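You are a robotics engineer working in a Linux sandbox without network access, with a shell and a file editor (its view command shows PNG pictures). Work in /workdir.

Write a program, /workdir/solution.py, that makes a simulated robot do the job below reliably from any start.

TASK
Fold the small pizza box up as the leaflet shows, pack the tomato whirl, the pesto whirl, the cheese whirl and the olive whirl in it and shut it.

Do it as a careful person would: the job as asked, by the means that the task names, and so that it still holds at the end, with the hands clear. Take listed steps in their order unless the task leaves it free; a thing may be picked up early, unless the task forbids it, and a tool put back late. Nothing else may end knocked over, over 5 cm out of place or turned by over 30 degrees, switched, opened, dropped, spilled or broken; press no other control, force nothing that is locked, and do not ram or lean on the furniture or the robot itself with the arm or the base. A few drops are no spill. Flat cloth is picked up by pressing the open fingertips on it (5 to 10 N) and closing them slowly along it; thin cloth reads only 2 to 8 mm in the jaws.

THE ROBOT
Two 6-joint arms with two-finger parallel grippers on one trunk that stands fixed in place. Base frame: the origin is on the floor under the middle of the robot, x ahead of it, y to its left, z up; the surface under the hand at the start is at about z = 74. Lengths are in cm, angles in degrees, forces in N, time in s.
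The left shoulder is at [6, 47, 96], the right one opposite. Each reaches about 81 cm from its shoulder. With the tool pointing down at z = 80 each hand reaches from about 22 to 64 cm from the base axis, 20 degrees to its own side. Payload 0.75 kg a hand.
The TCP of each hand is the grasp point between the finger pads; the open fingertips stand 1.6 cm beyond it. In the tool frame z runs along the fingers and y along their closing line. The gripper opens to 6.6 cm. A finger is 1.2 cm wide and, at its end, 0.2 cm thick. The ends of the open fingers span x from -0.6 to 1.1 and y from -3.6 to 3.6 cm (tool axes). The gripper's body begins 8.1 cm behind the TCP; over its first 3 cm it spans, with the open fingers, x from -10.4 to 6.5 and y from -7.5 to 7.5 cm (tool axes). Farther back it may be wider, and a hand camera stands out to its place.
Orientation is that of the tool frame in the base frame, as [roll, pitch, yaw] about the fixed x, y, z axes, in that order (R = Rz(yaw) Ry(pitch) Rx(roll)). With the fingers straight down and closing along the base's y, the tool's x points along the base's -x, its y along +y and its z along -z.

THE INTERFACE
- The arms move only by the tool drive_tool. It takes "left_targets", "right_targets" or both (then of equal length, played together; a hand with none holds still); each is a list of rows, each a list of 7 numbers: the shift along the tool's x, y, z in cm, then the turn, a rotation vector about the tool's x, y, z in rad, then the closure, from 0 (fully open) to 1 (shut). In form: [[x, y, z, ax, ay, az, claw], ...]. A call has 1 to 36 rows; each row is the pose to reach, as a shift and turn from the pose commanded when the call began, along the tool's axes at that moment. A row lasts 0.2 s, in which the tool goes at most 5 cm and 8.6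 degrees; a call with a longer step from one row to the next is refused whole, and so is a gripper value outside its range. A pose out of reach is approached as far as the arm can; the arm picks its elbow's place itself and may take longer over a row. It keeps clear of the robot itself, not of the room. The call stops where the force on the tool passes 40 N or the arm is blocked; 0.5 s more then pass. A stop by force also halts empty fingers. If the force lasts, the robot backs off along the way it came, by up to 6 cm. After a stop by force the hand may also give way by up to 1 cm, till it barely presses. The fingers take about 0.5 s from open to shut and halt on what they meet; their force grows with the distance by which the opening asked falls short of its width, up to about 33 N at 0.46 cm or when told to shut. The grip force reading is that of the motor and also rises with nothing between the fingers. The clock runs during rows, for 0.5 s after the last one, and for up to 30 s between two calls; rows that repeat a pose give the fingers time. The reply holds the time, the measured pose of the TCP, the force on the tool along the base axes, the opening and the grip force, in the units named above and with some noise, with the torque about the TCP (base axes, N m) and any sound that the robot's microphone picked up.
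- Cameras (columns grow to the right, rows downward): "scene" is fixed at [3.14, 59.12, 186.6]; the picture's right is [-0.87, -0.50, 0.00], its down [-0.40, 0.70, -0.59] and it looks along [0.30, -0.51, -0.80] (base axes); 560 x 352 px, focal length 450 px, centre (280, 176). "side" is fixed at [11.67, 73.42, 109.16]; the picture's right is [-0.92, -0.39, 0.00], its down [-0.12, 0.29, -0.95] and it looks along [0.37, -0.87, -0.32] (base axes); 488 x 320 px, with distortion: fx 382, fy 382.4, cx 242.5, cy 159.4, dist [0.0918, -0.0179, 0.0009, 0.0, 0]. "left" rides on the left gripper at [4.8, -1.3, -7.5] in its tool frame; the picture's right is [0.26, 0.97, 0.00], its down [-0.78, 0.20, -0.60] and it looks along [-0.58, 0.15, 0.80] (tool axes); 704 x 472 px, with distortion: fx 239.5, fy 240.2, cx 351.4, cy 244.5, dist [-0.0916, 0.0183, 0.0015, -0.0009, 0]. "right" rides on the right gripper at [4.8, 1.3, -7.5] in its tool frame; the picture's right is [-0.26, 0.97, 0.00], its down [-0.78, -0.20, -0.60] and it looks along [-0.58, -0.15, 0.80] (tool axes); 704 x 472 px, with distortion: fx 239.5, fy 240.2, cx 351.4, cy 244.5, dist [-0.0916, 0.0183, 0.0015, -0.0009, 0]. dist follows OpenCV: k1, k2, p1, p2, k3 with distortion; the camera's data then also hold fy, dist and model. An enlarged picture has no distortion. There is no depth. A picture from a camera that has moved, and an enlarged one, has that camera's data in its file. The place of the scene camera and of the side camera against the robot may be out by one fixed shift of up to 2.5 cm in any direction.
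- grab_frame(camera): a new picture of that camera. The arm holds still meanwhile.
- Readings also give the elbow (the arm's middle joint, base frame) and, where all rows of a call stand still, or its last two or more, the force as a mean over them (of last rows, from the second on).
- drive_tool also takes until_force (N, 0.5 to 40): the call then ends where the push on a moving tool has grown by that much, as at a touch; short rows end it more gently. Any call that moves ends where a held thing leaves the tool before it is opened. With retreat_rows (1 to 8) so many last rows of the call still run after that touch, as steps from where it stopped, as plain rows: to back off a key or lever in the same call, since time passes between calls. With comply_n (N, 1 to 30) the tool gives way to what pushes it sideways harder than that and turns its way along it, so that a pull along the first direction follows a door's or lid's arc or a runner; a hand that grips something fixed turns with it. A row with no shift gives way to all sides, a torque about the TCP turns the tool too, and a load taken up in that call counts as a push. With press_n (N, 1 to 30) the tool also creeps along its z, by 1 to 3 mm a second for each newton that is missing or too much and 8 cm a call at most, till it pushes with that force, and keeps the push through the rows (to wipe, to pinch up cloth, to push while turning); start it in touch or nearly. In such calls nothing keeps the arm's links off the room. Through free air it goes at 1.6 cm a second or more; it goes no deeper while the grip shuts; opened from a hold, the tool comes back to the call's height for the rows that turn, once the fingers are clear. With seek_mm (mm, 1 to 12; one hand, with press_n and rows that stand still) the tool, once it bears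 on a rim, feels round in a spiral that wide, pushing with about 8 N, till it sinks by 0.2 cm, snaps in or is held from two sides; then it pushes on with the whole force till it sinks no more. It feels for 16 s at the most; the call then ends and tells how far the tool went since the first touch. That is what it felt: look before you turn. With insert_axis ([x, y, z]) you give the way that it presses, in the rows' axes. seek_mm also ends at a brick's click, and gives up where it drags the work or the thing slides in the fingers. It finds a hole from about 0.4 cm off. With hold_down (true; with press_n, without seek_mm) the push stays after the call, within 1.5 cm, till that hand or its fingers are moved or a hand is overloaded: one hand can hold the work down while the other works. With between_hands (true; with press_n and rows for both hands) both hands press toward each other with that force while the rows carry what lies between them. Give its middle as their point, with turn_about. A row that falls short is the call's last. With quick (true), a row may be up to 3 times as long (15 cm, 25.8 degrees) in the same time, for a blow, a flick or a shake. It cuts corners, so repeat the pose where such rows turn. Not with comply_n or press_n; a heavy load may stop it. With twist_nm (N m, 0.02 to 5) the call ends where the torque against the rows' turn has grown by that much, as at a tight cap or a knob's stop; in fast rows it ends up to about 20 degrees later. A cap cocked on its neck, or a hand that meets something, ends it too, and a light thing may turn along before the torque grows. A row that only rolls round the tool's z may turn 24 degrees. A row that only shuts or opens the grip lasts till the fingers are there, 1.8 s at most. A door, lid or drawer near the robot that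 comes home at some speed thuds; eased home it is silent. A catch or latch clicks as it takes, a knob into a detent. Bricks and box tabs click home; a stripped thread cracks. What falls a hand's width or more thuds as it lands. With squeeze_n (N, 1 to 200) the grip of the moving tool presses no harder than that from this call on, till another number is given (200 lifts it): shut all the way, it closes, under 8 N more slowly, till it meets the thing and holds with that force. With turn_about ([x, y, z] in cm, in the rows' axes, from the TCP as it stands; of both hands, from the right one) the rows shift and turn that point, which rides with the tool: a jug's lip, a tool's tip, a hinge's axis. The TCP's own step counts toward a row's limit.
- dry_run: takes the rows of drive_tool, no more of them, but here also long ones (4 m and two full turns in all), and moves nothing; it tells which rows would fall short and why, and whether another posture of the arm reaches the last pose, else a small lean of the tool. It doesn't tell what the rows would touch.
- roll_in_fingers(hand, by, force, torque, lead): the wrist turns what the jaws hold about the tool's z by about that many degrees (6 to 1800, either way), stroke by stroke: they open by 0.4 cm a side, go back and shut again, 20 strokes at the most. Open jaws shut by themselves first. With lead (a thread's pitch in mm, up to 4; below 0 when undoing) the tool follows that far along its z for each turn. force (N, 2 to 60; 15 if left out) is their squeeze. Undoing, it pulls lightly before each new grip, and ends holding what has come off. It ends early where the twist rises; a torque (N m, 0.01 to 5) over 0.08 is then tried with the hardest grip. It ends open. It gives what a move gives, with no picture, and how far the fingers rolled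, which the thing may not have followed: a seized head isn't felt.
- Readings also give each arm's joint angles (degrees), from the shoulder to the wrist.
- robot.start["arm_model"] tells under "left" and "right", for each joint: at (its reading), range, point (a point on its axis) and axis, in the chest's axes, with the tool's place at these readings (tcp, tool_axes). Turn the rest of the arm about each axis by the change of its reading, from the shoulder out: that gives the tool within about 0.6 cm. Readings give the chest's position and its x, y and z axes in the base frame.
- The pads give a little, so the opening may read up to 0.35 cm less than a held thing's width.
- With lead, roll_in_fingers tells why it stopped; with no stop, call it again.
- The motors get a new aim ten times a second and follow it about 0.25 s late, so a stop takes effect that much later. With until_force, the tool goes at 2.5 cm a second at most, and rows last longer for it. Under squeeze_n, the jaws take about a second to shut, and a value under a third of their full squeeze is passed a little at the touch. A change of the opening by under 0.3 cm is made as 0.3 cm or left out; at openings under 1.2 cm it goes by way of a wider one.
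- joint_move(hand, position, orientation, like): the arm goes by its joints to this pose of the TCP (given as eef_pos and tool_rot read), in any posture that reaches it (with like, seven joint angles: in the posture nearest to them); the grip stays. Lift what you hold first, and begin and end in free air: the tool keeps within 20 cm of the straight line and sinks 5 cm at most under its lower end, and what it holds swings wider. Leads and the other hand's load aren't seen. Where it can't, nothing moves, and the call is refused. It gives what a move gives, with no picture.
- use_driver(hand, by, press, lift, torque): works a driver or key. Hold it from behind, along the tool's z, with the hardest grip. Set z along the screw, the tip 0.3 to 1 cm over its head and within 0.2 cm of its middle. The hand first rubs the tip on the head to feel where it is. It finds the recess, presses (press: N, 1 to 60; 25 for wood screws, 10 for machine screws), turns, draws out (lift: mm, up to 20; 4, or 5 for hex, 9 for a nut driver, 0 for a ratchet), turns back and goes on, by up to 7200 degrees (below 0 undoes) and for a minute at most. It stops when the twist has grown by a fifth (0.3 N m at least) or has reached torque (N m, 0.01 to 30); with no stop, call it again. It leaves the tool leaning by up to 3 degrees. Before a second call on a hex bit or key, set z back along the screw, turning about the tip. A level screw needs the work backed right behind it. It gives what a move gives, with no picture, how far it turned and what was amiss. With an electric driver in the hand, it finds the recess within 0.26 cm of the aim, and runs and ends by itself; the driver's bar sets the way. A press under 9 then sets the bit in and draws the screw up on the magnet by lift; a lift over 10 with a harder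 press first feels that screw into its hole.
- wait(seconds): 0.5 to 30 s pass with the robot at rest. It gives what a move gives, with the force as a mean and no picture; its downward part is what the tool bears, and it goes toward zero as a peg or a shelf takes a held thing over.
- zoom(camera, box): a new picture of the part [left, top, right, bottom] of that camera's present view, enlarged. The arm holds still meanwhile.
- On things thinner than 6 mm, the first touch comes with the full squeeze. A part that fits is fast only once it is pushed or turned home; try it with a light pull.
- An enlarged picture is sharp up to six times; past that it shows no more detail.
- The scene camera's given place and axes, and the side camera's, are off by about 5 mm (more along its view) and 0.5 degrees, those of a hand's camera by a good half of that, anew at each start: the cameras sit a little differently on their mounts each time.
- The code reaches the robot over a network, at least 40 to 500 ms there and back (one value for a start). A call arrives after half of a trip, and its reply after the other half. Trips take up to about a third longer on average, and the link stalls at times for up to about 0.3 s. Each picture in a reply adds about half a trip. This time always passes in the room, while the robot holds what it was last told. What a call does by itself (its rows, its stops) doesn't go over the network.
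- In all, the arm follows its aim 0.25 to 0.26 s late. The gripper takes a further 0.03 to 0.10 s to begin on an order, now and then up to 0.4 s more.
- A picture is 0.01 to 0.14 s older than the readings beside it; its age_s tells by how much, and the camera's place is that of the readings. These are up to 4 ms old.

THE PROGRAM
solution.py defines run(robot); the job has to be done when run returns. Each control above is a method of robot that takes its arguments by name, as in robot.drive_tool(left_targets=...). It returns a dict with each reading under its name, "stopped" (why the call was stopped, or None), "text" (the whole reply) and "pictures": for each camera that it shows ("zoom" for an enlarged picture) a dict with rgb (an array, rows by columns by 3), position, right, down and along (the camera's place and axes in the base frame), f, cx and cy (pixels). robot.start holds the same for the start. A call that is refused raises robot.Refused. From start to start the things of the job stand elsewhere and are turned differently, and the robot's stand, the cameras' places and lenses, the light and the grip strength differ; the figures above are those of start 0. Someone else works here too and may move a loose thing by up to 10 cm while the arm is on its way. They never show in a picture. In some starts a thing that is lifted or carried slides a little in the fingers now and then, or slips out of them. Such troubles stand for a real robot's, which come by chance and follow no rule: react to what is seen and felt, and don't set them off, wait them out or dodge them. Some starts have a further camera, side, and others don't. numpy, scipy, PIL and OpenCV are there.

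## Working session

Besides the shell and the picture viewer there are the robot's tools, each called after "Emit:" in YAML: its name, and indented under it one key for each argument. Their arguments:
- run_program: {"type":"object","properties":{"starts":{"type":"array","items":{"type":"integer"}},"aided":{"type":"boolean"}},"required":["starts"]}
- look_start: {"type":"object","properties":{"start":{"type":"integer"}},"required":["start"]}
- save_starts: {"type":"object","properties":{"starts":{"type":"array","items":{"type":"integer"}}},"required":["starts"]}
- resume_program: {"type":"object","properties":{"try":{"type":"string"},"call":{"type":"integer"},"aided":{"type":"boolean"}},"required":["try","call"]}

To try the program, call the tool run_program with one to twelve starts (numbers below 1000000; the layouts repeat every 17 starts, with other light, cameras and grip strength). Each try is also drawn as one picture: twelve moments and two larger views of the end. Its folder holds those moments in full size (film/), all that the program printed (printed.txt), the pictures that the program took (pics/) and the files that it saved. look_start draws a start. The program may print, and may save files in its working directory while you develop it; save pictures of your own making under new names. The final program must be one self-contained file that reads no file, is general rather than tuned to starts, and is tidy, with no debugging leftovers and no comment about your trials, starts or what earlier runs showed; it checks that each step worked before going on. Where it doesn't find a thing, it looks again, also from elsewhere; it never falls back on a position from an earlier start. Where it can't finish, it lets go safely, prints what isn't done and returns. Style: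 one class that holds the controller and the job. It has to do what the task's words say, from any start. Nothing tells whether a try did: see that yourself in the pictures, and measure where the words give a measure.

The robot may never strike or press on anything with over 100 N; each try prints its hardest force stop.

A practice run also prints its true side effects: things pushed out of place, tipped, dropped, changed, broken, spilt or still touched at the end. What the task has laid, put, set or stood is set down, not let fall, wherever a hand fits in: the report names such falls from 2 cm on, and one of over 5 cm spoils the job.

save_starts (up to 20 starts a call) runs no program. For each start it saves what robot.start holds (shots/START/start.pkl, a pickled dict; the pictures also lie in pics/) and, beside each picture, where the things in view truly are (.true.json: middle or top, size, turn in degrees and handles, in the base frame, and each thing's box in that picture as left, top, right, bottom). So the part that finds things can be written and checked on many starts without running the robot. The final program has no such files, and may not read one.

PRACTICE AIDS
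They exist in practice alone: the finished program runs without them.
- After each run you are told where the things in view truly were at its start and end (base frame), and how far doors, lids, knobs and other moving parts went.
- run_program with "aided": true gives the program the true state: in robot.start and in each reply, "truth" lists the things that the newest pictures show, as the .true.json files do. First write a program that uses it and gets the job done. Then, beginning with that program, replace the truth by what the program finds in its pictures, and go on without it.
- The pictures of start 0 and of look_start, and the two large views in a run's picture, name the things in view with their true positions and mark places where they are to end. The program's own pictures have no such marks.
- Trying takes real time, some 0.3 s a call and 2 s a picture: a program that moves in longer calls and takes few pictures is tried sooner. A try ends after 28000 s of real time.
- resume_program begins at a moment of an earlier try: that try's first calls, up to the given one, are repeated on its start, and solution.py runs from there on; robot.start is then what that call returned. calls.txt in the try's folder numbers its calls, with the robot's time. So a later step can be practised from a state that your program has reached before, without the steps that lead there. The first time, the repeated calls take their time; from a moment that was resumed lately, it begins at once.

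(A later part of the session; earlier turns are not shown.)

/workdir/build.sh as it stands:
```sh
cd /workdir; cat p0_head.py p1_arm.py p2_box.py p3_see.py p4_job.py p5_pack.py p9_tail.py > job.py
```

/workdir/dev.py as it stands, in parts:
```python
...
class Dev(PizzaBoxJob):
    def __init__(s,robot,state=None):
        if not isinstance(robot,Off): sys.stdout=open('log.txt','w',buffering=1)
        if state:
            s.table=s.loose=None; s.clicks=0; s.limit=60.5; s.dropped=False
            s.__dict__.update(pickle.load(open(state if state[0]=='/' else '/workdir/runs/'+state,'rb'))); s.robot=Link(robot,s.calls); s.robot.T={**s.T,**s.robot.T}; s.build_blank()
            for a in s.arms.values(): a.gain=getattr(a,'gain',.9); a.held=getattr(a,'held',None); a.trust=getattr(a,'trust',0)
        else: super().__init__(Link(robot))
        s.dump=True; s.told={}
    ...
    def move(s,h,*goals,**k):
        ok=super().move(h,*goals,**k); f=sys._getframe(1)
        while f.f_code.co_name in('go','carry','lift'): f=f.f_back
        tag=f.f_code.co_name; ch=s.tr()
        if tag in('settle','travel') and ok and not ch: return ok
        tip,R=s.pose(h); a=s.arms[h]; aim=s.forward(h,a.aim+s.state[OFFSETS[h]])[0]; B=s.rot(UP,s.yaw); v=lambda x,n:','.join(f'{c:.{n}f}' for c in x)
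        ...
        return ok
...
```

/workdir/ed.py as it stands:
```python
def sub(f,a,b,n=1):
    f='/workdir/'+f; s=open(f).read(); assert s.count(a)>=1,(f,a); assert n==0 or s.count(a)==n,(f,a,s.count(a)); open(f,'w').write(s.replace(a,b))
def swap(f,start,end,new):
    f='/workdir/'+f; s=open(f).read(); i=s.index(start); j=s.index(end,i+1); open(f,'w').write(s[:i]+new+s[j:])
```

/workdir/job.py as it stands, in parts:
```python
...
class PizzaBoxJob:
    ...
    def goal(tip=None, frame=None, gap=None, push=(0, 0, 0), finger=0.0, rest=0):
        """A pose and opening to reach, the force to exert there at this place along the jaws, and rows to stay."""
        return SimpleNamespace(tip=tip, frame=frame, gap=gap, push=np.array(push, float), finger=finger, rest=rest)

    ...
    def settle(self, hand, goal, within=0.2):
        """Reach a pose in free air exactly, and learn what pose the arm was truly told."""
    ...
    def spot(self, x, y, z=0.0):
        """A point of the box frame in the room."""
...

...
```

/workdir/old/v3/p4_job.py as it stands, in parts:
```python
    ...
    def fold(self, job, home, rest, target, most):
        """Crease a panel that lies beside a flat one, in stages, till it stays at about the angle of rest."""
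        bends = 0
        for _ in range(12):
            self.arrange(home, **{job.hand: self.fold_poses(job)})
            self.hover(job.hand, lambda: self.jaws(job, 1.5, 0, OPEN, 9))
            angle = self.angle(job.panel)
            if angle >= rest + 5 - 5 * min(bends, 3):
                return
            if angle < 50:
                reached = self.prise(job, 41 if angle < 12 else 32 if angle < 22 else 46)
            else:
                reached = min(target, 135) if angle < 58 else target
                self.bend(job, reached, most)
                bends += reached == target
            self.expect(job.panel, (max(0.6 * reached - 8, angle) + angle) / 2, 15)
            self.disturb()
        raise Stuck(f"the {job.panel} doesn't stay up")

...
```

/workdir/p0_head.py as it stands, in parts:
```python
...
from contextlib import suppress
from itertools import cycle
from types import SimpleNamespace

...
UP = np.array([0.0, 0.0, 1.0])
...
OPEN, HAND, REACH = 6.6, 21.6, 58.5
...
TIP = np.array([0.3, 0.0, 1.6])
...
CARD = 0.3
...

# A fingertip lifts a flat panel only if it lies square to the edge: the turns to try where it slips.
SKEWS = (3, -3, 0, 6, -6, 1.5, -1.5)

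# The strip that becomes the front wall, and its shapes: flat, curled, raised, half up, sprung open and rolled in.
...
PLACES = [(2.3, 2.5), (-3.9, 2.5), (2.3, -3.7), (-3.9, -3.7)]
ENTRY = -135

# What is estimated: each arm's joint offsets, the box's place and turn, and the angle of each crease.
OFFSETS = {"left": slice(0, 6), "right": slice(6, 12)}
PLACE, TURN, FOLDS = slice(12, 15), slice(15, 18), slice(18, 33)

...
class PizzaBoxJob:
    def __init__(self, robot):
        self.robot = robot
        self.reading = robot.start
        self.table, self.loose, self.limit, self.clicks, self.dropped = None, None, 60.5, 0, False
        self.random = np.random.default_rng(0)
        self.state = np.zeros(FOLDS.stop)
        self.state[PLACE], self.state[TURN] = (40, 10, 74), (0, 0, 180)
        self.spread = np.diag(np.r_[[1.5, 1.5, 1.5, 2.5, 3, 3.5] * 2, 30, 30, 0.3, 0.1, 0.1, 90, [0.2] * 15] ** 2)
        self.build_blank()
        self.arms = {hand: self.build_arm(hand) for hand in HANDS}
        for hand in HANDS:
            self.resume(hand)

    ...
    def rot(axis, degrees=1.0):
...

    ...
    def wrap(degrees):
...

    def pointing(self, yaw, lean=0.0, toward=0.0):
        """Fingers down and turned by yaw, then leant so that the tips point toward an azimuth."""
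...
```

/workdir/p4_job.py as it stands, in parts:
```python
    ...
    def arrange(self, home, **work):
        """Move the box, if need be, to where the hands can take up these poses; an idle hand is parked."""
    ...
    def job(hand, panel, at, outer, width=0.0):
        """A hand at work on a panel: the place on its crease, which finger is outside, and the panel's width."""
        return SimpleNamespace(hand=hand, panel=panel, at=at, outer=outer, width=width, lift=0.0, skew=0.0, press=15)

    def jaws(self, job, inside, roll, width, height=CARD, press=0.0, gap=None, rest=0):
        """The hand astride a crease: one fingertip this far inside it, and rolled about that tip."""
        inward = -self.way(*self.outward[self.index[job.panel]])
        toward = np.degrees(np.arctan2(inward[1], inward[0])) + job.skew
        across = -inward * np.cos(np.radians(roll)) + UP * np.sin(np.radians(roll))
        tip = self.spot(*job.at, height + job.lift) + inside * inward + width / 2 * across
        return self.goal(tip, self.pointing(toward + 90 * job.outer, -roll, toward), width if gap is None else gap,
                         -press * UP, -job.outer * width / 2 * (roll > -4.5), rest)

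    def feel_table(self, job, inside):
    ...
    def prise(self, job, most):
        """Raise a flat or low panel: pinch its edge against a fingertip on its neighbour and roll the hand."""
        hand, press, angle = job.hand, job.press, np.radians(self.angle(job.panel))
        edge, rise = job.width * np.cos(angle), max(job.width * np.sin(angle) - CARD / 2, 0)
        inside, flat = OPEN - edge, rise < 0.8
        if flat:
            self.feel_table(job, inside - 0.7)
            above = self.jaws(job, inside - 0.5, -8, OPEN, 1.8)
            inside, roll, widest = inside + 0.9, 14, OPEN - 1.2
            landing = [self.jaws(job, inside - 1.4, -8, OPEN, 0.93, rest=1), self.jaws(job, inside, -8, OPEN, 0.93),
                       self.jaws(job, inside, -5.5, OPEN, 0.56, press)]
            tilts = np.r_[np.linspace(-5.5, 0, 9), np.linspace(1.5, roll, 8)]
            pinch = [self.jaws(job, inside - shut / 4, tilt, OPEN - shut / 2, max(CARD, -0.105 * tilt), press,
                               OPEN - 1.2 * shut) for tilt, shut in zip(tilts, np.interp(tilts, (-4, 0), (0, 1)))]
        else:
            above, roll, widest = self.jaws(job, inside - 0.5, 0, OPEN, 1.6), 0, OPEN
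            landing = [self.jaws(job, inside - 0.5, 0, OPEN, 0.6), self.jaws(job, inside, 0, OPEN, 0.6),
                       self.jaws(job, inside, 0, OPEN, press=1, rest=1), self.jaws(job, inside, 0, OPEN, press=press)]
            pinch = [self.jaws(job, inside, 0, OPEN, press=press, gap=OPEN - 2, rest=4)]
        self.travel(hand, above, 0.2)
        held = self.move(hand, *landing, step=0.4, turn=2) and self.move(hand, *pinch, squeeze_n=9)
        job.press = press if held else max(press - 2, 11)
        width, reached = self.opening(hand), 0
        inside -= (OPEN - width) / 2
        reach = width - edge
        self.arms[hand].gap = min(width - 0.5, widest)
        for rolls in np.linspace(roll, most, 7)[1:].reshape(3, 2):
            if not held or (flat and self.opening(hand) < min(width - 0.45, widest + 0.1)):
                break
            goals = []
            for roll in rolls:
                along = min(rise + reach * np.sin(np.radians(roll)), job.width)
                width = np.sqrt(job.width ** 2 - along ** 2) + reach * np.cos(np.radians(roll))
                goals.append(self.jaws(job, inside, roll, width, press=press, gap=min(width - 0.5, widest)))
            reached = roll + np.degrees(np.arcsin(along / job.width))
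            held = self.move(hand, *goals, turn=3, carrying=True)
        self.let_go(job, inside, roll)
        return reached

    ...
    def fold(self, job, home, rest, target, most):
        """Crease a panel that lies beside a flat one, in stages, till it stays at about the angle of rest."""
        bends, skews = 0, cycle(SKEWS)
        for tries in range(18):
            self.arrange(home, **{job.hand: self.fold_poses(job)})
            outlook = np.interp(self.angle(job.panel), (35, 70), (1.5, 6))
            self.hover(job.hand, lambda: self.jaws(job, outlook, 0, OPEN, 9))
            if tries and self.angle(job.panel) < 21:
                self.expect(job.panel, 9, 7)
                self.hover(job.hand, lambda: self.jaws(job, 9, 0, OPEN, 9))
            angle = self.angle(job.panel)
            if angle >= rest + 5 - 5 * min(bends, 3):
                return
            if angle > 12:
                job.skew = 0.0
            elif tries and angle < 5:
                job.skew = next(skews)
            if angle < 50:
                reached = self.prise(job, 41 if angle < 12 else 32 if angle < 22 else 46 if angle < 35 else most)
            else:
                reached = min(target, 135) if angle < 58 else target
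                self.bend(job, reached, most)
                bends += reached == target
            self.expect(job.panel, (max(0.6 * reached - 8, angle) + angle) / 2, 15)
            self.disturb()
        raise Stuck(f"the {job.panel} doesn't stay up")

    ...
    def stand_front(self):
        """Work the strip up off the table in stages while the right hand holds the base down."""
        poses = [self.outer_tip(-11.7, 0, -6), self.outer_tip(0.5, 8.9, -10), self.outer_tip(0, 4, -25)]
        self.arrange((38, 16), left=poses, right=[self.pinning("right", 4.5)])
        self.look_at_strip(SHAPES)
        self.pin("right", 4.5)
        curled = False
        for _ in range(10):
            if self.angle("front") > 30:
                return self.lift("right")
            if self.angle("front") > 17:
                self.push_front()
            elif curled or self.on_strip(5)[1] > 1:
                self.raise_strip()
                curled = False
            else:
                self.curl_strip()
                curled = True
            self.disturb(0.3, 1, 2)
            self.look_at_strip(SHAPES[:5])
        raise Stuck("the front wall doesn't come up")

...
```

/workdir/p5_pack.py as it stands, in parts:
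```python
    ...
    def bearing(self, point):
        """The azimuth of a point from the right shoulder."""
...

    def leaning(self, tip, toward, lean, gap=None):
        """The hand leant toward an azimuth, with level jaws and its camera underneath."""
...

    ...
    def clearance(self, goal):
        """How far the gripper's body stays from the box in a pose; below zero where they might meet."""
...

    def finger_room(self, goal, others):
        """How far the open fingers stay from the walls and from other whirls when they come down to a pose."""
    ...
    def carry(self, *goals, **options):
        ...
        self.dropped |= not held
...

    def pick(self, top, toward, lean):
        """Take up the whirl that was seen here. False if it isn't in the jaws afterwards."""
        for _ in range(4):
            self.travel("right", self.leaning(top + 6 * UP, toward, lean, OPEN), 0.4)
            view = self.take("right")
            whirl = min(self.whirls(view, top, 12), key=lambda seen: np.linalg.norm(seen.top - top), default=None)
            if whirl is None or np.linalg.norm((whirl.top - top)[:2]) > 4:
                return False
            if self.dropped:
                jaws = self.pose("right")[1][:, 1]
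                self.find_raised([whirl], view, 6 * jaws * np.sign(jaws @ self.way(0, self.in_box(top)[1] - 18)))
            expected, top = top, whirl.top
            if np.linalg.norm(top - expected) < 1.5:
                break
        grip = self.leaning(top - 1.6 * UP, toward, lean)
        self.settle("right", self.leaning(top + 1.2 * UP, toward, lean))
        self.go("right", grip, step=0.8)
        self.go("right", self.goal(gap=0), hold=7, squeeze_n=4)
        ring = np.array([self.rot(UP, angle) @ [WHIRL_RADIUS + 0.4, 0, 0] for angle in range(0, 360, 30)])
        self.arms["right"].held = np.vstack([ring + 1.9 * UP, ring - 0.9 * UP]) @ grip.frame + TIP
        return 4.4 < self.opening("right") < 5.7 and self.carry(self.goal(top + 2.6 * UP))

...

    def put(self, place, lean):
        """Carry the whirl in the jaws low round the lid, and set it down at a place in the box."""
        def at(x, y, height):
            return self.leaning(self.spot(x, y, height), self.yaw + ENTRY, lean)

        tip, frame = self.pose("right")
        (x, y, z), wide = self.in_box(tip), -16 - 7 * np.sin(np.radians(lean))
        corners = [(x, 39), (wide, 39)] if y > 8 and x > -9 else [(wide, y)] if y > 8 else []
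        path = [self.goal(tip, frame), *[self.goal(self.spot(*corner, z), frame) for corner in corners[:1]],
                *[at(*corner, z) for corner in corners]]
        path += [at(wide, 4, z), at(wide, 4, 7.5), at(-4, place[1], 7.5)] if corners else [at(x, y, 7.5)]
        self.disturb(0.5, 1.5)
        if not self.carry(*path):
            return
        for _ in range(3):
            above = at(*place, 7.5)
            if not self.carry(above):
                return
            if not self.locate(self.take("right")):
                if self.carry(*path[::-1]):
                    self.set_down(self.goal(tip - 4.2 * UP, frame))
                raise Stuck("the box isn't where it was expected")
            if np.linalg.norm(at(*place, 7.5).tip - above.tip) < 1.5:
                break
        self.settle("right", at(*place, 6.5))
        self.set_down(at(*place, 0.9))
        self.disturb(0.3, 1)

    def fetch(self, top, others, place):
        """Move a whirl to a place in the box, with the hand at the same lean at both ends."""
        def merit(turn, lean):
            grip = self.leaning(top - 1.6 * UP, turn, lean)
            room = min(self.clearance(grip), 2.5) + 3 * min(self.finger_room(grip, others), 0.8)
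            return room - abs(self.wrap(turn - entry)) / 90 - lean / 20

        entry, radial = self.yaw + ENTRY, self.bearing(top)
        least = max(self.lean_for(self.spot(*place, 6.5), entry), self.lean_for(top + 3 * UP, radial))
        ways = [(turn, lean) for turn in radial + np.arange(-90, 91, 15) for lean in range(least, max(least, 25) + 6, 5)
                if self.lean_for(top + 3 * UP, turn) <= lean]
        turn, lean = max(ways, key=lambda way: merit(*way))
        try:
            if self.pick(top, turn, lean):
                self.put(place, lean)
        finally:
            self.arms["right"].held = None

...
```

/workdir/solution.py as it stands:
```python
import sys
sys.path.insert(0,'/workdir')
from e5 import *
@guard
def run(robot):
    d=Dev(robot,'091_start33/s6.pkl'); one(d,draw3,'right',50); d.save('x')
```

```bash
cd /workdir && python3 - <<'E'
from ed import *
# prise
sub('p4_job.py','''            inside, roll, widest = inside + 0.9, 14, OPEN - 1.2
            landing = [self.jaws(job, inside - 1.4, -8, OPEN, 0.93, rest=1), self.jaws(job, inside, -8, OPEN, 0.93),
                       self.jaws(job, inside, -5.5, OPEN, 0.56, press)]
            tilts = np.r_[np.linspace(-5.5, 0, 9), np.linspace(1.5, roll, 8)]
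            pinch = [self.jaws(job, inside - shut / 4, tilt, OPEN - shut / 2, max(CARD, -0.105 * tilt), press,
                               OPEN - 1.2 * shut) for tilt, shut in zip(tilts, np.interp(tilts, (-4, 0), (0, 1)))]
''','''            inside, roll, widest = inside + 0.5, 14, OPEN - 1.4
            landing = [self.jaws(job, inside - 1, -8, OPEN, 0.85, rest=1), self.jaws(job, inside, -8, OPEN, 0.85),
                       self.jaws(job, inside, -3.9, OPEN, 0.41, press + 3)]
            tilts = np.r_[np.linspace(-3.9, 1.5, 8), np.linspace(3, roll, 7)]
            pinch = [self.jaws(job, inside - shut / 4, tilt, OPEN - shut / 2, max(CARD, -0.105 * tilt),
                               press + np.interp(tilt, (6, roll), (3, 0)), OPEN - 1.4 * shut)
                     for tilt, shut in zip(tilts, np.interp(tilts, (-4.7, -0.8), (0, 1)))]
''')
sub('p4_job.py','''self.move(hand, *pinch, squeeze_n=9)''','''self.move(hand, *pinch, squeeze_n=9 + 3 * flat)''')
sub('p4_job.py','''held = self.move(hand, *goals, turn=3, carrying=True)''','''held = self.move(hand, *goals, turn=3, carrying=True, squeeze_n=9)''')
sub('p4_job.py','''        return SimpleNamespace(hand=hand, panel=panel, at=at, outer=outer, width=width, lift=0.0, skew=0.0, press=15)''',
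'''        return SimpleNamespace(hand=hand, panel=panel, at=at, outer=outer, width=width,
                               lift=0.0, skew=0.0, lean=0.0, press=15)''')
sub('p4_job.py','''        tip = self.spot(*job.at, height + job.lift) + inside * inward + width / 2 * across
        return self.goal(tip, self.pointing(toward + 90 * job.outer, -roll, toward), width if gap is None else gap,
                         -press * UP, -job.outer * width / 2 * (roll > -4.5), rest)
''','''        tip = self.spot(*job.at, height + job.lift + 0.008 * abs(job.lean)) + inside * inward + width / 2 * across
        frame = self.rot(inward, job.lean) @ self.pointing(toward + 90 * job.outer, -roll, toward)
        return self.goal(tip, frame, width if gap is None else gap, -press * UP, -job.outer * width / 2 * (roll > -4.5), rest)
''')
sub('p4_job.py','''        bends, skews = 0, cycle(SKEWS)
''','''        bends = 0
''')
sub('p4_job.py','''                job.skew = 0.0
            elif tries and angle < 5:
                job.skew = next(skews)
''','''                job.skew = job.lean = 0.0
            elif tries and angle < 5:
                job.skew, job.lean = self.random.uniform(-1, 1, 2) * SKEW
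''')
sub('p0_head.py','from itertools import cycle\n','')
sub('p0_head.py','''# A fingertip lifts a flat panel only if it lies square to the edge: the turns to try where it slips.
SKEWS = (3, -3, 0, 6, -6, 1.5, -1.5)
''','''# A fingertip lifts a flat panel only if it lies square to the edge: how far to turn and lean it where it slips.
SKEW = (3.5, 4.5)
''')
# pack
sub('p0_head.py','''        self.random = np''','''        self.missed = []
        self.random = np''')
sub('dev.py','s.dropped=False\n','s.dropped=False; s.missed=[]\n')
sub('p5_pack.py','def pick(self, top, toward, lean):','def pick(self, top, toward, lean, depth):')
sub('p5_pack.py','''        grip = self.leaning(top - 1.6 * UP, toward, lean)
        self.settle("right", self.leaning(top + 1.2 * UP, toward, lean))
''','''        grip = self.leaning(top - depth * UP, toward, lean)
        self.missed.append(toward)
        self.settle("right", self.leaning(top + 1.2 * UP, toward, lean))
''')
sub('p5_pack.py','''np.vstack([ring + 1.9 * UP, ring - 0.9 * UP]) @ grip.frame + TIP''','''np.vstack([ring + (depth + 0.3) * UP, ring + (depth - 2.5) * UP]) @ grip.frame + TIP''')
sub('p5_pack.py','''self.carry(self.goal(top + 2.6 * UP))''','''self.carry(self.goal(grip.tip + 4.2 * UP))''')
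sub('p5_pack.py','def put(self, place, lean):','def put(self, place, lean, depth):')
sub('p5_pack.py','''            return self.leaning(self.spot(x, y, height), self.yaw + ENTRY, lean)
''','''            return self.leaning(self.spot(x, y, height + GRIP - depth), self.yaw + ENTRY, lean)
''')
sub('p5_pack.py','''            grip = self.leaning(top - 1.6 * UP, turn, lean)
            room = min(self.clearance(grip), 2.5) + 3 * min(self.finger_room(grip, others), 0.8)
            return room - abs(self.wrap(turn - entry)) / 90 - lean / 20

        entry, radial = self.yaw + ENTRY, self.bearing(top)
''','''            grip = self.leaning(top - depth * UP, turn, lean)
            room = min(self.clearance(grip), 2.5) + 3 * min(self.finger_room(grip, others), 0.8)
            tried = sum(abs(self.wrap(2 * (turn - missed))) < 50 for missed in self.missed)
            return room - abs(self.wrap(turn - entry)) / 90 - lean / 20 - 0.7 * tried

        entry, radial = self.yaw + ENTRY, self.bearing(top)
        depth = SHALLOW_GRIP if len(self.missed) % 3 else GRIP
''')
sub('p5_pack.py','''            if self.pick(top, turn, lean):
                self.put(place, lean)
''','''            if self.pick(top, turn, lean, depth):
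                self.missed.clear()
                self.put(place, lean, depth)
''')
sub('p5_pack.py','''        for _ in range(10):
            self.arrange((35, 6)''','''        for _ in range(14):
            self.arrange((35, 6)''')
sub('p0_head.py','''ENTRY = -135
''','''ENTRY = -135

# How far below a whirl's top the fingertips take it: as a rule, and where they have to stay above the tray's rim.
GRIP, SHALLOW_GRIP = 1.6, 1.1
''')
E
./go 10 10 091_start46/s9; cat solution.py; grep -n "1\.6" p5_pack.py
```

```text
call 658
import sys
sys.path.insert(0,'/workdir')
from dev import *
@guard
def run(robot):
    d=Dev(robot,'091_start46/s9.pkl')
    
    d.do(10,10)
100:        self.carry(self.goal(goal.tip + 1.6 * UP, goal.frame), goal, step=0.8, hold=1)
```

Emit:
resume_program:
  try: "091_start46"
  call: 658
  aided: true

```text
start 46: the program ran to its end; ended at 1448 s after 108 calls; force stops 2, the hardest at 40 N; side effects: none; picture: runs/095_start46/film.png
truly, at the start (base frame, cm): small pizza box middle [49.4, 20.4, 74.1], turned 172.0 degrees; tomato whirl middle [40.5, -30.3, 75.5], turned -88.0 degrees; small pizza box inside top [49.4, 20.2, 74.3], turned 172.0 degrees; pesto whirl middle [40.7, -38.9, 75.5], turned -18.0 degrees; cheese whirl middle [49.1, -30.0, 75.5], turned 52.0 degrees; olive whirl middle [49.3, -38.6, 75.5], turned 122.0 degrees; small pizza box right lid wing middle [36.6, -0.2, 74.1], turned to 0.0 degrees (shut 90.0, open 0.0); small pizza box right back ear middle [37.2, 10.9, 74.1], turned to 0.0 degrees (shut 90.0, open 0.0); small pizza box lid middle [46.2, -1.3, 74.1], turned to 0.0 degrees (shut 90.0, open 0.0); small pizza box lid flap middle [44.7, -11.5, 74.1], turned to 0.0 degrees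 (shut 90.0, open 0.0); small pizza box back wall middle [47.8, 9.2, 74.1], turned to -0.0 degrees (shut 90.0, open 0.0); small pizza box right side middle [38.8, 21.9, 74.1], turned to -0.0 degrees (shut 90.0, open 0.0); small baking tray middle [44.9, -34.4, 74.5], turned -88.0 degrees; small pizza box left lid wing middle [55.7, -3.1, 74.1], turned to 0.0 degrees (shut 90.0, open 0.0); small pizza box left back ear middle [58.4, 7.7, 74.1], turned to 0.0 degrees (shut 90.0, open 0.0); small pizza box right front ear middle [40.5, 33.0, 74.1], turned to -0.0 degrees (shut 90.0, open 0.0)
truly, at the end (base frame, cm): small pizza box middle [38.0, 7.4, 74.1], turned -178.0 degrees; tomato whirl middle [36.3, 5.2, 75.4], turned -40.0 degrees; small pizza box inside top [38.0, 7.3, 74.3], turned -178.0 degrees; pesto whirl middle [42.1, 5.4, 75.4], turned -61.0 degrees; cheese whirl middle [36.0, 11.2, 75.4], turned 75.0 degrees; olive whirl middle [42.4, 11.7, 75.4], turned 127.0 degrees; small pizza box right side middle [29.8, 7.2, 76.7], turned to 88.9 degrees (shut 90.0, open 0.0); small pizza box right back ear middle [32.9, -0.9, 76.8], turned to 91.8 degrees (shut 90.0, open 0.0); small pizza box wall top middle [37.8, 15.8, 79.3], turned to 83.7 degrees (shut 90.0, open 0.0); small pizza box left back ear middle [43.6, -1.1, 76.8], turned to 83.0 degrees (shut 90.0, open 0.0); small pizza box inner wall middle [37.8, 15.4, 76.8], turned to 95.5 degrees (shut 90.0, open 0.0); small pizza box left side middle [46.2, 7.7, 76.7], turned to 88.9 degrees (shut 90.0, open 0.0); small pizza box back wall middle [38.3, -3.4, 75.4], turned to 29.3 degrees (shut 90.0, open 0.0); small pizza box right front ear middle [32.5, 15.6, 76.8], turned to 89.6 degrees (shut 90.0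, open 0.0); small pizza box front wall middle [37.7, 16.1, 76.7], turned to 89.5 degrees (shut 90.0, open 0.0); small pizza box left front ear middle [43.0, 15.9, 76.8], turned to 89.6 degrees (shut 90.0, open 0.0)
truly, parts that move: small pizza box right lid wing turns from 90 (shut) to 0 (open) degrees: 0 at the start, 0 to 172 on the way, 89.5 at the end; small pizza box right back ear turns from 90 (shut) to 0 (open) degrees: 0 at the start, -9 to 172 on the way, 91.8 at the end; small pizza box lid turns from 90 (shut) to 0 (open) degrees: 0 at the start, -1.2 to 10.6 on the way, -1 at the end; small pizza box lid flap turns from 90 (shut) to 0 (open) degrees: 0 at the start, 0 to 118.9 on the way, 59.5 at the end; small pizza box back wall turns from 90 (shut) to 0 (open) degrees: -0 at the start, -0.7 to 90.5 on the way, 29.3 at the end; small pizza box right side turns from 90 (shut) to 0 (open) degrees: -0 at the start, -0 to 139.5 on the way, 88.9 at the end; small pizza box left lid wing turns from 90 (shut) to 0 (open) degrees: 0 at the start, 0 to 171.9 on the way, 92.8 at the end; small pizza box left back ear turns from 90 (shut) to 0 (open) degrees: 0 at the start, -10.3 to 172 on the way, 83 at the end
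```

```bash
cd /workdir && cut -c1-160 runs/095_start46/log.txt | sed -n 18,80p
```

```text
 690 look r ok 52/108  box 38.1,7.0,180 e(-0.2,-0.4,-1) 
   692 set_down r at 2.1,2.5,0.9 e -0.2,0.0,-0.0 w4.8/0.0 g5 F2,3,3 | 
   693 set_down r at 2.2,2.6,11.7 e -0.1,0.1,-0.2 w6.5/6.6 g0 F-1,0,-7 | 
 695 look r ok 63/125  box 38.1,7.0,180 e(-0.2,-0.4,-1) 
 695 whirls tom 0.88 [-0.5 -0.4]
 698 whirls che 1.04 [-1.  -0.5] | pes 1.01 [-0.9 -0.1] | oli 0.93 [-1.1 -0.3]
 700 whirls pes 1.02 [-1.2 -0.5] | che 0.81 [-1.2 -1.1] | oli 0.70 [-1.4 -0.7]
   702 pick r at -1.6,46.5,0.9 e 0.1,0.1,-0.1 w6.5/6.6 g0 F2,-1,3 | 
   703 pick r at -1.5,46.6,0.7 e 0.3,0.2,-0.3 w0.0/0.0 g4 F-2,-1,4 | 
 707 look r ok 63/126  box 38.1,7.0,180 e(-0.2,-0.4,-1) 
 707 whirls tom 0.87 [-0.5 -0.4]
 710 whirls pes 1.06 [-0.7 -0.4] | che 1.05 [-1.  -0.5] | oli 0.93 [-1.2 -0.4]
 713 whirls pes 1.05 [-0.7 -0.8] | che 0.93 [-1.1 -0.8]
   717 pick r at -0.5,37.0,1.3 e 0.2,-0.0,-0.2 w6.6/6.6 g0 F-3,-3,6 | 
   718 pick r at -0.4,37.0,1.2 e 0.3,-0.0,-0.3 w4.9/0.0 g3 F-2,-2,4 | 
   719 pick r at -0.7,36.8,5.8 e 0.1,-0.2,0.1 w4.9/0.0 g4 F-3,-0,-8 | 
   721 put r at -4.1,2.4,7.8 e -0.1,-0.1,-0.2 w4.9/0.0 g3 F12,21,-3 | 
   722 put r at -4.0,2.5,7.8 e -0.1,-0.0,-0.2 w4.9/0.0 g3 F13,20,-4 | 
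 723 look r ok 25/75 [25, -6] box 38.3,7.1,179 e(-0.0,-0.3,-2) 
   725 set_down r at -3.7,2.5,1.4 e 0.2,-0.0,0.0 w4.9/0.0 g3 F0,-0,4 | lbe=88
   726 set_down r at -3.8,2.4,12.4 e 0.1,-0.1,0.0 w6.4/6.6 g0 F-2,-3,-8 | ba=30 lbe=83 @=38.5,7.2,180
 728 look r ok 64/132  box 38.2,6.9,179 e(-0.3,-0.3,-1) lbe=92/83
 728 whirls tom 0.85 [-0.5 -0.4] | pes 0.76 [-0.6 -0.4]
 731 whirls che 1.05 [-0.9 -0.4] | oli 0.93 [-1.1 -0.3]
 734 whirls che 1.03 [-1.  -0.6] | oli 0.77 [-1.1 -0.2]
   737 pick r at -10.5,37.4,1.1 e -0.2,0.0,0.1 w6.4/6.6 g0 F0,-1,5 | 
   738 pick r at -10.5,37.2,1.0 e -0.1,-0.2,0.0 w5.0/0.0 g5 F-6,-2,4 | 
   739 pick r at -10.4,37.4,5.2 e -0.1,-0.1,-0.0 w5.0/0.0 g4 F-0,0,-8 | 
   740 put r at -4.1,-3.9,7.5 e -0.1,-0.2,0.0 w5.0/0.0 g5 F2,2,-6 | 
   741 put r at 2.1,-3.8,7.3 e -0.2,-0.1,-0.2 w5.0/0.0 g5 F12,26,-4 | 
 742 look r ok 26/82 [26, -9] box 38.3,7.0,179 e(-0.2,-0.2,-1) lbe=92/83
   744 set_down r at 2.1,-3.9,1.4 e -0.2,-0.2,0.5 w5.0/0.0 g5 F-2,-9,8 | @=38.4,7.2,180
   745 set_down r at 2.4,-3.8,11.7 e 0.1,-0.1,-0.2 w6.5/6.6 g0 F-2,-3,-8 | @=38.0,7.4,182
 747 look r ok 64/138  box 37.9,7.0,180 e(-0.1,-0.4,-2) lbe=92/83
 747 whirls che 0.92 [-0.2 -0.8] | tom 0.82 [-0.5 -0.7] | pes 0.77 [-0.5 -0.7]
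 750 whirls oli 0.94 [-1.1 -0.6]
 752 whirls oli 0.87 [-1.4 -0.8]
   755 pick r at -10.0,46.7,1.0 e -0.2,0.2,-0.0 w6.5/6.6 g0 F-4,0,3 | 
   756 pick r at -10.0,46.6,0.9 e -0.2,0.2,-0.1 w4.8/0.0 g4 F1,0,4 | 
   757 pick r at -10.1,46.6,5.4 e -0.2,0.1,0.2 w4.8/0.0 g4 F1,1,-8 | 
   758 put r at -3.9,-3.6,7.1 e 0.1,0.0,-0.4 w4.8/0.0 g5 F14,28,-5 | 
   759 put r at -3.9,-3.6,7.1 e 0.0,0.1,-0.4 w4.8/0.0 g5 F14,27,-5 | 
 760 look r ok 19/53  box 37.9,7.1,181 e(-0.1,-0.3,-1) lbe=92/83
   763 set_down r at -4.2,-3.7,1.3 e -0.3,-0.0,0.4 w4.8/0.0 g5 F-11,-22,6 | 
   764 set_down r at -4.0,-3.6,11.9 e -0.1,0.1,0.0 w6.4/6.6 g0 F2,5,-5 | 
 766 look r ok 65/134  box 37.9,7.0,181 e(-0.1,-0.4,-1) lbe=91/83
 766 whirls che 0.92 [-0.2 -0.7] | tom 0.81 [-0.5 -0.7] | oli 0.74 [-0.4 -0.7] | pes 0.73 [-0.4 -0.7]
== 10 pack the whirls: ok t=1448 | rw=90 rbe=92 li=-1 fl=60 ba=29 rs=89 lw=93 lbe=83 rfe=90 fr=90 ls=89 to=84 lfe=90 in=96 @=38.0,7.4,182
SAVED s10 at call 766
```

```bash
cd /workdir && sh build.sh && cp job.py solution.py && python3 -c "import solution" && cat p9_tail.py && grep -n "open(\|import " solution.py
```

```text
def run(robot):
    PizzaBoxJob(robot).run()
6:import re
7:from contextlib import suppress
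8:from types import SimpleNamespace
10:import cv2
11:import numpy as np
12:from scipy.spatial import ConvexHull
13:from scipy.spatial.transform import Rotation
```

Emit:
run_program:
  starts: [100,101,102,103,104,105,106,107,108,109,110,111]
  aided: false

```text
start 100: the program ran to its end; ended at 1511 s after 757 calls; force stops 2, the hardest at 40 N; side effects: none; picture: runs/096_start100/film.png
truly, at the start (base frame, cm): small pizza box middle [31.0, 19.3, 74.1], turned -108.0 degrees; tomato whirl middle [56.8, -17.4, 75.5], turned -50.0 degrees; small pizza box inside top [31.1, 19.2, 74.3], turned -108.0 degrees; pesto whirl middle [62.4, -23.9, 75.5], turned 20.0 degrees; cheese whirl middle [63.4, -11.8, 75.5], turned 90.0 degrees; olive whirl middle [68.9, -18.4, 75.5], turned 160.0 degrees; small baking tray middle [62.9, -17.9, 74.5], turned -50.0 degrees; small pizza box right side middle [27.7, 9.1, 74.1], turned to -0.0 degrees (shut 90.0, open 0.0); small pizza box right back ear middle [38.3, 5.7, 74.1], turned to 0.0 degrees (shut 90.0, open 0.0); small pizza box right front ear middle [17.0, 12.6, 74.1], turned to -0.0 degrees (shut 90.0, open 0.0); small pizza box back wall middle [41.7, 15.8, 74.1], turned to -0.0 degrees (shut 90.0, open 0.0); small pizza box front wall middle [20.3, 22.7, 74.1], turned to -0.0 degrees (shut 90.0, open 0.0); small pizza box wall top middle [17.5, 23.6, 74.1], turned to -0.0 degrees (shut 90.0, open 0.0); small pizza box right lid wing middle [49.2, 3.2, 74.1], turned to 0.0 degrees (shut 90.0, open 0.0); small pizza box inner wall middle [14.8, 24.5, 74.1], turned to -0.0 degrees (shut 90.0, open 0.0); small pizza box left side middle [34.3, 29.5, 74.1], turned to -0.0 degrees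 (shut 90.0, open 0.0)
truly, at the end (base frame, cm): small pizza box middle [37.9, 7.9, 74.1], turned 179.0 degrees; tomato whirl middle [57.3, -18.4, 75.5], turned -52.0 degrees; small pizza box inside top [37.9, 7.7, 74.3], turned 179.0 degrees; pesto whirl middle [62.6, -25.2, 75.5], turned 18.0 degrees; cheese whirl middle [64.0, -13.2, 75.5], turned 88.0 degrees; olive whirl middle [69.3, -19.9, 75.5], turned 159.0 degrees; small pizza box lid flap middle [37.3, -23.5, 75.8], turned to 52.3 degrees (shut 90.0, open 0.0); small pizza box wall top middle [38.0, 16.2, 79.3], turned to 86.5 degrees (shut 90.0, open 0.0); small pizza box right lid wing middle [28.2, -14.2, 75.4], turned to 39.8 degrees (shut 90.0, open 0.0); small pizza box right front ear middle [32.8, 16.3, 76.8], turned to 89.6 degrees (shut 90.0, open 0.0); small pizza box front wall middle [38.0, 16.5, 76.7], turned to 89.4 degrees (shut 90.0, open 0.0); small pizza box inner wall middle [38.0, 15.8, 76.8], turned to 92.6 degrees (shut 90.0, open 0.0); small pizza box lid middle [37.4, -14.1, 74.2], turned to -0.1 degrees (shut 90.0, open 0.0); small pizza box left front ear middle [43.3, 16.1, 76.8], turned to 89.6 degrees (shut 90.0, open 0.0); small pizza box left lid wing middle [45.2, -14.5, 76.1], turned to 88.5 degrees (shut 90.0, open 0.0); small pizza box right side middle [29.7, 8.0, 76.7], turned to 89.0 degrees (shut 90.0, open 0.0)
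truly, parts that move: small pizza box right side turns from 90 (shut) to 0 (open) degrees: -0 at the start, -0 to 138.8 on the way, 89 at the end; small pizza box right back ear turns from 90 (shut) to 0 (open) degrees: 0 at the start, -9.5 to 172 on the way, 95.3 at the end; small pizza box right front ear turns from 90 (shut) to 0 (open) degrees: -0 at the start, -9.4 to 149.4 on the way, 89.6 at the end; small pizza box back wall turns from 90 (shut) to 0 (open) degrees: -0 at the start, -0.7 to 1.7 on the way, 0.1 at the end; small pizza box front wall turns from 90 (shut) to 0 (open) degrees: -0 at the start, -0 to 90.5 on the way, 89.4 at the end; small pizza box wall top turns from 90 (shut) to 0 (open) degrees: -0 at the start, -0.1 to 97.8 on the way, 86.5 at the end; small pizza box right lid wing turns from 90 (shut) to 0 (open) degrees: 0 at the start, 0 to 87 on the way, 39.8 at the end; small pizza box inner wall turns from 90 (shut) to 0 (open) degrees: -0 at the start, -0 to 110.1 on the way, 92.6 at the end
Trying to raise the back wall: the lid doesn't come off the table.
Trying to raise the back wall: the lid doesn't come off the table.
Trying to raise the back wall: the lid doesn't come off the table.
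Trying to raise the back wall: the lid doesn't come off the table.
Not done: raise the back wall; pack the whirls; shut the lid.

start 101: the program ran to its end; ended at 1389 s after 721 calls; force stops 4, the hardest at 43 N; side effects: none; picture: runs/096_start101/film.png
truly, at the start (base frame, cm): small pizza box middle [35.6, 9.7, 74.1], turned 173.0 degrees; tomato whirl middle [31.8, -39.0, 75.5], turned -69.0 degrees; small pizza box inside top [35.6, 9.5, 74.3], turned 173.0 degrees; pesto whirl middle [34.8, -47.0, 75.5], turned 1.0 degrees; cheese whirl middle [39.8, -35.9, 75.5], turned 71.0 degrees; olive whirl middle [42.9, -44.0, 75.5], turned 141.0 degrees; small pizza box back wall middle [34.2, -1.5, 74.1], turned to -0.0 degrees (shut 90.0, open 0.0); small pizza box right back ear middle [23.6, -0.1, 74.1], turned to 0.0 degrees (shut 90.0, open 0.0); small pizza box lid middle [32.8, -12.1, 74.1], turned to 0.0 degrees (shut 90.0, open 0.0); small pizza box right lid wing middle [23.2, -11.2, 74.1], turned to 0.0 degrees (shut 90.0, open 0.0); small pizza box right side middle [24.9, 11.0, 74.1], turned to -0.0 degrees (shut 90.0, open 0.0); small pizza box left back ear middle [44.8, -2.8, 74.1], turned to 0.0 degrees (shut 90.0, open 0.0); small pizza box left lid wing middle [42.4, -13.6, 74.1], turned to 0.0 degrees (shut 90.0, open 0.0); small pizza box lid flap middle [31.6, -22.2, 74.1], turned to 0.0 degrees (shut 90.0, open 0.0); small pizza box left side middle [46.2, 8.3, 74.1], turned to -0.0 degrees (shut 90.0, open 0.0); small baking tray middle [37.3, -41.5, 74.5], turned -69.0 degrees
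truly, at the end (base frame, cm): small pizza box middle [35.7, 5.7, 74.1], turned -180.0 degrees; tomato whirl middle [33.4, 3.5, 75.4], turned -72.0 degrees; small pizza box inside top [35.7, 5.5, 74.3], turned -180.0 degrees; pesto whirl middle [40.0, 3.4, 75.4], turned -2.0 degrees; cheese whirl middle [33.7, 9.8, 75.4], turned 68.0 degrees; olive whirl middle [40.4, 9.7, 75.4], turned 136.0 degrees; small pizza box wall top middle [35.6, 14.0, 79.3], turned to 85.2 degrees (shut 90.0, open 0.0); small baking tray middle [37.3, -41.5, 74.5], turned -69.0 degrees; small pizza box front wall middle [35.6, 14.4, 76.7], turned to 89.5 degrees (shut 90.0, open 0.0); small pizza box inner wall middle [35.6, 13.6, 76.8], turned to 94.0 degrees (shut 90.0, open 0.0); small pizza box right front ear middle [30.4, 14.0, 76.7], turned to 89.6 degrees (shut 90.0, open 0.0); small pizza box left front ear middle [40.9, 14.0, 76.7], turned to 89.6 degrees (shut 90.0, open 0.0); small pizza box lid flap middle [35.6, 13.2, 76.5], turned to 86.3 degrees (shut 90.0, open 0.0); small pizza box back wall middle [35.7, -3.1, 76.7], turned to 88.7 degrees (shut 90.0, open 0.0); small pizza box right back ear middle [30.4, -2.7, 76.7], turned to 90.5 degrees (shut 90.0, open 0.0); small pizza box left back ear middle [41.0, -2.6, 76.7], turned to 90.7 degrees (shut 90.0, open 0.0)
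truly, parts that move: small pizza box back wall turns from 90 (shut) to 0 (open) degrees: -0 at the start, -0.9 to 90.7 on the way, 88.7 at the end; small pizza box right back ear turns from 90 (shut) to 0 (open) degrees: 0 at the start, -9.4 to 172 on the way, 90.5 at the end; small pizza box lid turns from 90 (shut) to 0 (open) degrees: 0 at the start, -0.4 to 93.6 on the way, 93.6 at the end; small pizza box right lid wing turns from 90 (shut) to 0 (open) degrees: 0 at the start, 0 to 164 on the way, 88 at the end; small pizza box right side turns from 90 (shut) to 0 (open) degrees: -0 at the start, -0 to 139.6 on the way, 89.6 at the end; small pizza box left back ear turns from 90 (shut) to 0 (open) degrees: 0 at the start, -13.4 to 172 on the way, 90.7 at the end; small pizza box left lid wing turns from 90 (shut) to 0 (open) degrees: 0 at the start, 0 to 172 on the way, 93 at the end; small pizza box lid flap turns from 90 (shut) to 0 (open) degrees: 0 at the start, 0 to 120.6 on the way, 86.3 at the end
The box is packed and shut.

start 102: the program ran to its end; ended at 1604 s after 734 calls; force stops 4, the hardest at 40 N; side effects: none; picture: runs/096_start102/film.png
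truly, at the start (base frame, cm): small pizza box middle [33.2, 11.5, 74.1], turned -151.0 degrees; tomato whirl middle [46.4, -33.0, 75.5], turned -70.0 degrees; small pizza box inside top [33.3, 11.3, 74.3], turned -151.0 degrees; pesto whirl middle [49.4, -41.1, 75.5], turned 0.0 degrees; cheese whirl middle [54.5, -30.1, 75.5], turned 70.0 degrees; olive whirl middle [57.4, -38.1, 75.5], turned 140.0 degrees; small pizza box right side middle [23.8, 6.3, 74.1], turned to -0.0 degrees (shut 90.0, open 0.0); small pizza box right back ear middle [29.3, -3.5, 74.1], turned to 0.0 degrees (shut 90.0, open 0.0); small baking tray middle [51.9, -35.6, 74.5], turned -70.0 degrees; small pizza box back wall middle [38.7, 1.7, 74.1], turned to -0.0 degrees (shut 90.0, open 0.0); small pizza box right front ear middle [18.3, 16.1, 74.1], turned to -0.0 degrees (shut 90.0, open 0.0); small pizza box front wall middle [27.7, 21.3, 74.1], turned to -0.0 degrees (shut 90.0, open 0.0); small pizza box lid flap middle [48.9, -16.6, 74.1], turned to 0.0 degrees (shut 90.0, open 0.0); small pizza box right lid wing middle [35.6, -12.7, 74.1], turned to 0.0 degrees (shut 90.0, open 0.0); small pizza box left side middle [42.5, 16.7, 74.1], turned to -0.0 degrees (shut 90.0, open 0.0); small pizza box wall top middle [26.3, 23.8, 74.1], turned to -0.0 degrees (shut 90.0, open 0.0)
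truly, at the end (base frame, cm): small pizza box middle [34.9, 6.5, 74.1], turned -179.0 degrees; tomato whirl middle [32.7, 4.3, 75.4], turned -73.0 degrees; small pizza box inside top [34.9, 6.4, 74.3], turned -179.0 degrees; pesto whirl middle [39.0, 4.3, 75.4], turned -7.0 degrees; cheese whirl middle [32.6, 10.4, 75.4], turned 68.0 degrees; olive whirl middle [39.4, 11.0, 75.4], turned 147.0 degrees; small pizza box wall top middle [34.7, 14.9, 79.3], turned to 84.2 degrees (shut 90.0, open 0.0); small pizza box front wall middle [34.7, 15.2, 76.7], turned to 89.5 degrees (shut 90.0, open 0.0); small pizza box inner wall middle [34.7, 14.5, 76.8], turned to 95.0 degrees (shut 90.0, open 0.0); small pizza box right front ear middle [29.5, 14.7, 76.7], turned to 89.6 degrees (shut 90.0, open 0.0); small pizza box left front ear middle [39.9, 15.0, 76.7], turned to 89.6 degrees (shut 90.0, open 0.0); small pizza box lid flap middle [34.7, 14.1, 76.5], turned to 86.2 degrees (shut 90.0, open 0.0); small baking tray middle [51.9, -35.6, 74.5], turned -70.0 degrees; small pizza box back wall middle [35.1, -2.2, 76.7], turned to 88.5 degrees (shut 90.0, open 0.0); small pizza box right back ear middle [29.8, -1.9, 76.7], turned to 89.5 degrees (shut 90.0, open 0.0); small pizza box left back ear middle [40.4, -1.7, 76.7], turned to 89.5 degrees (shut 90.0, open 0.0)
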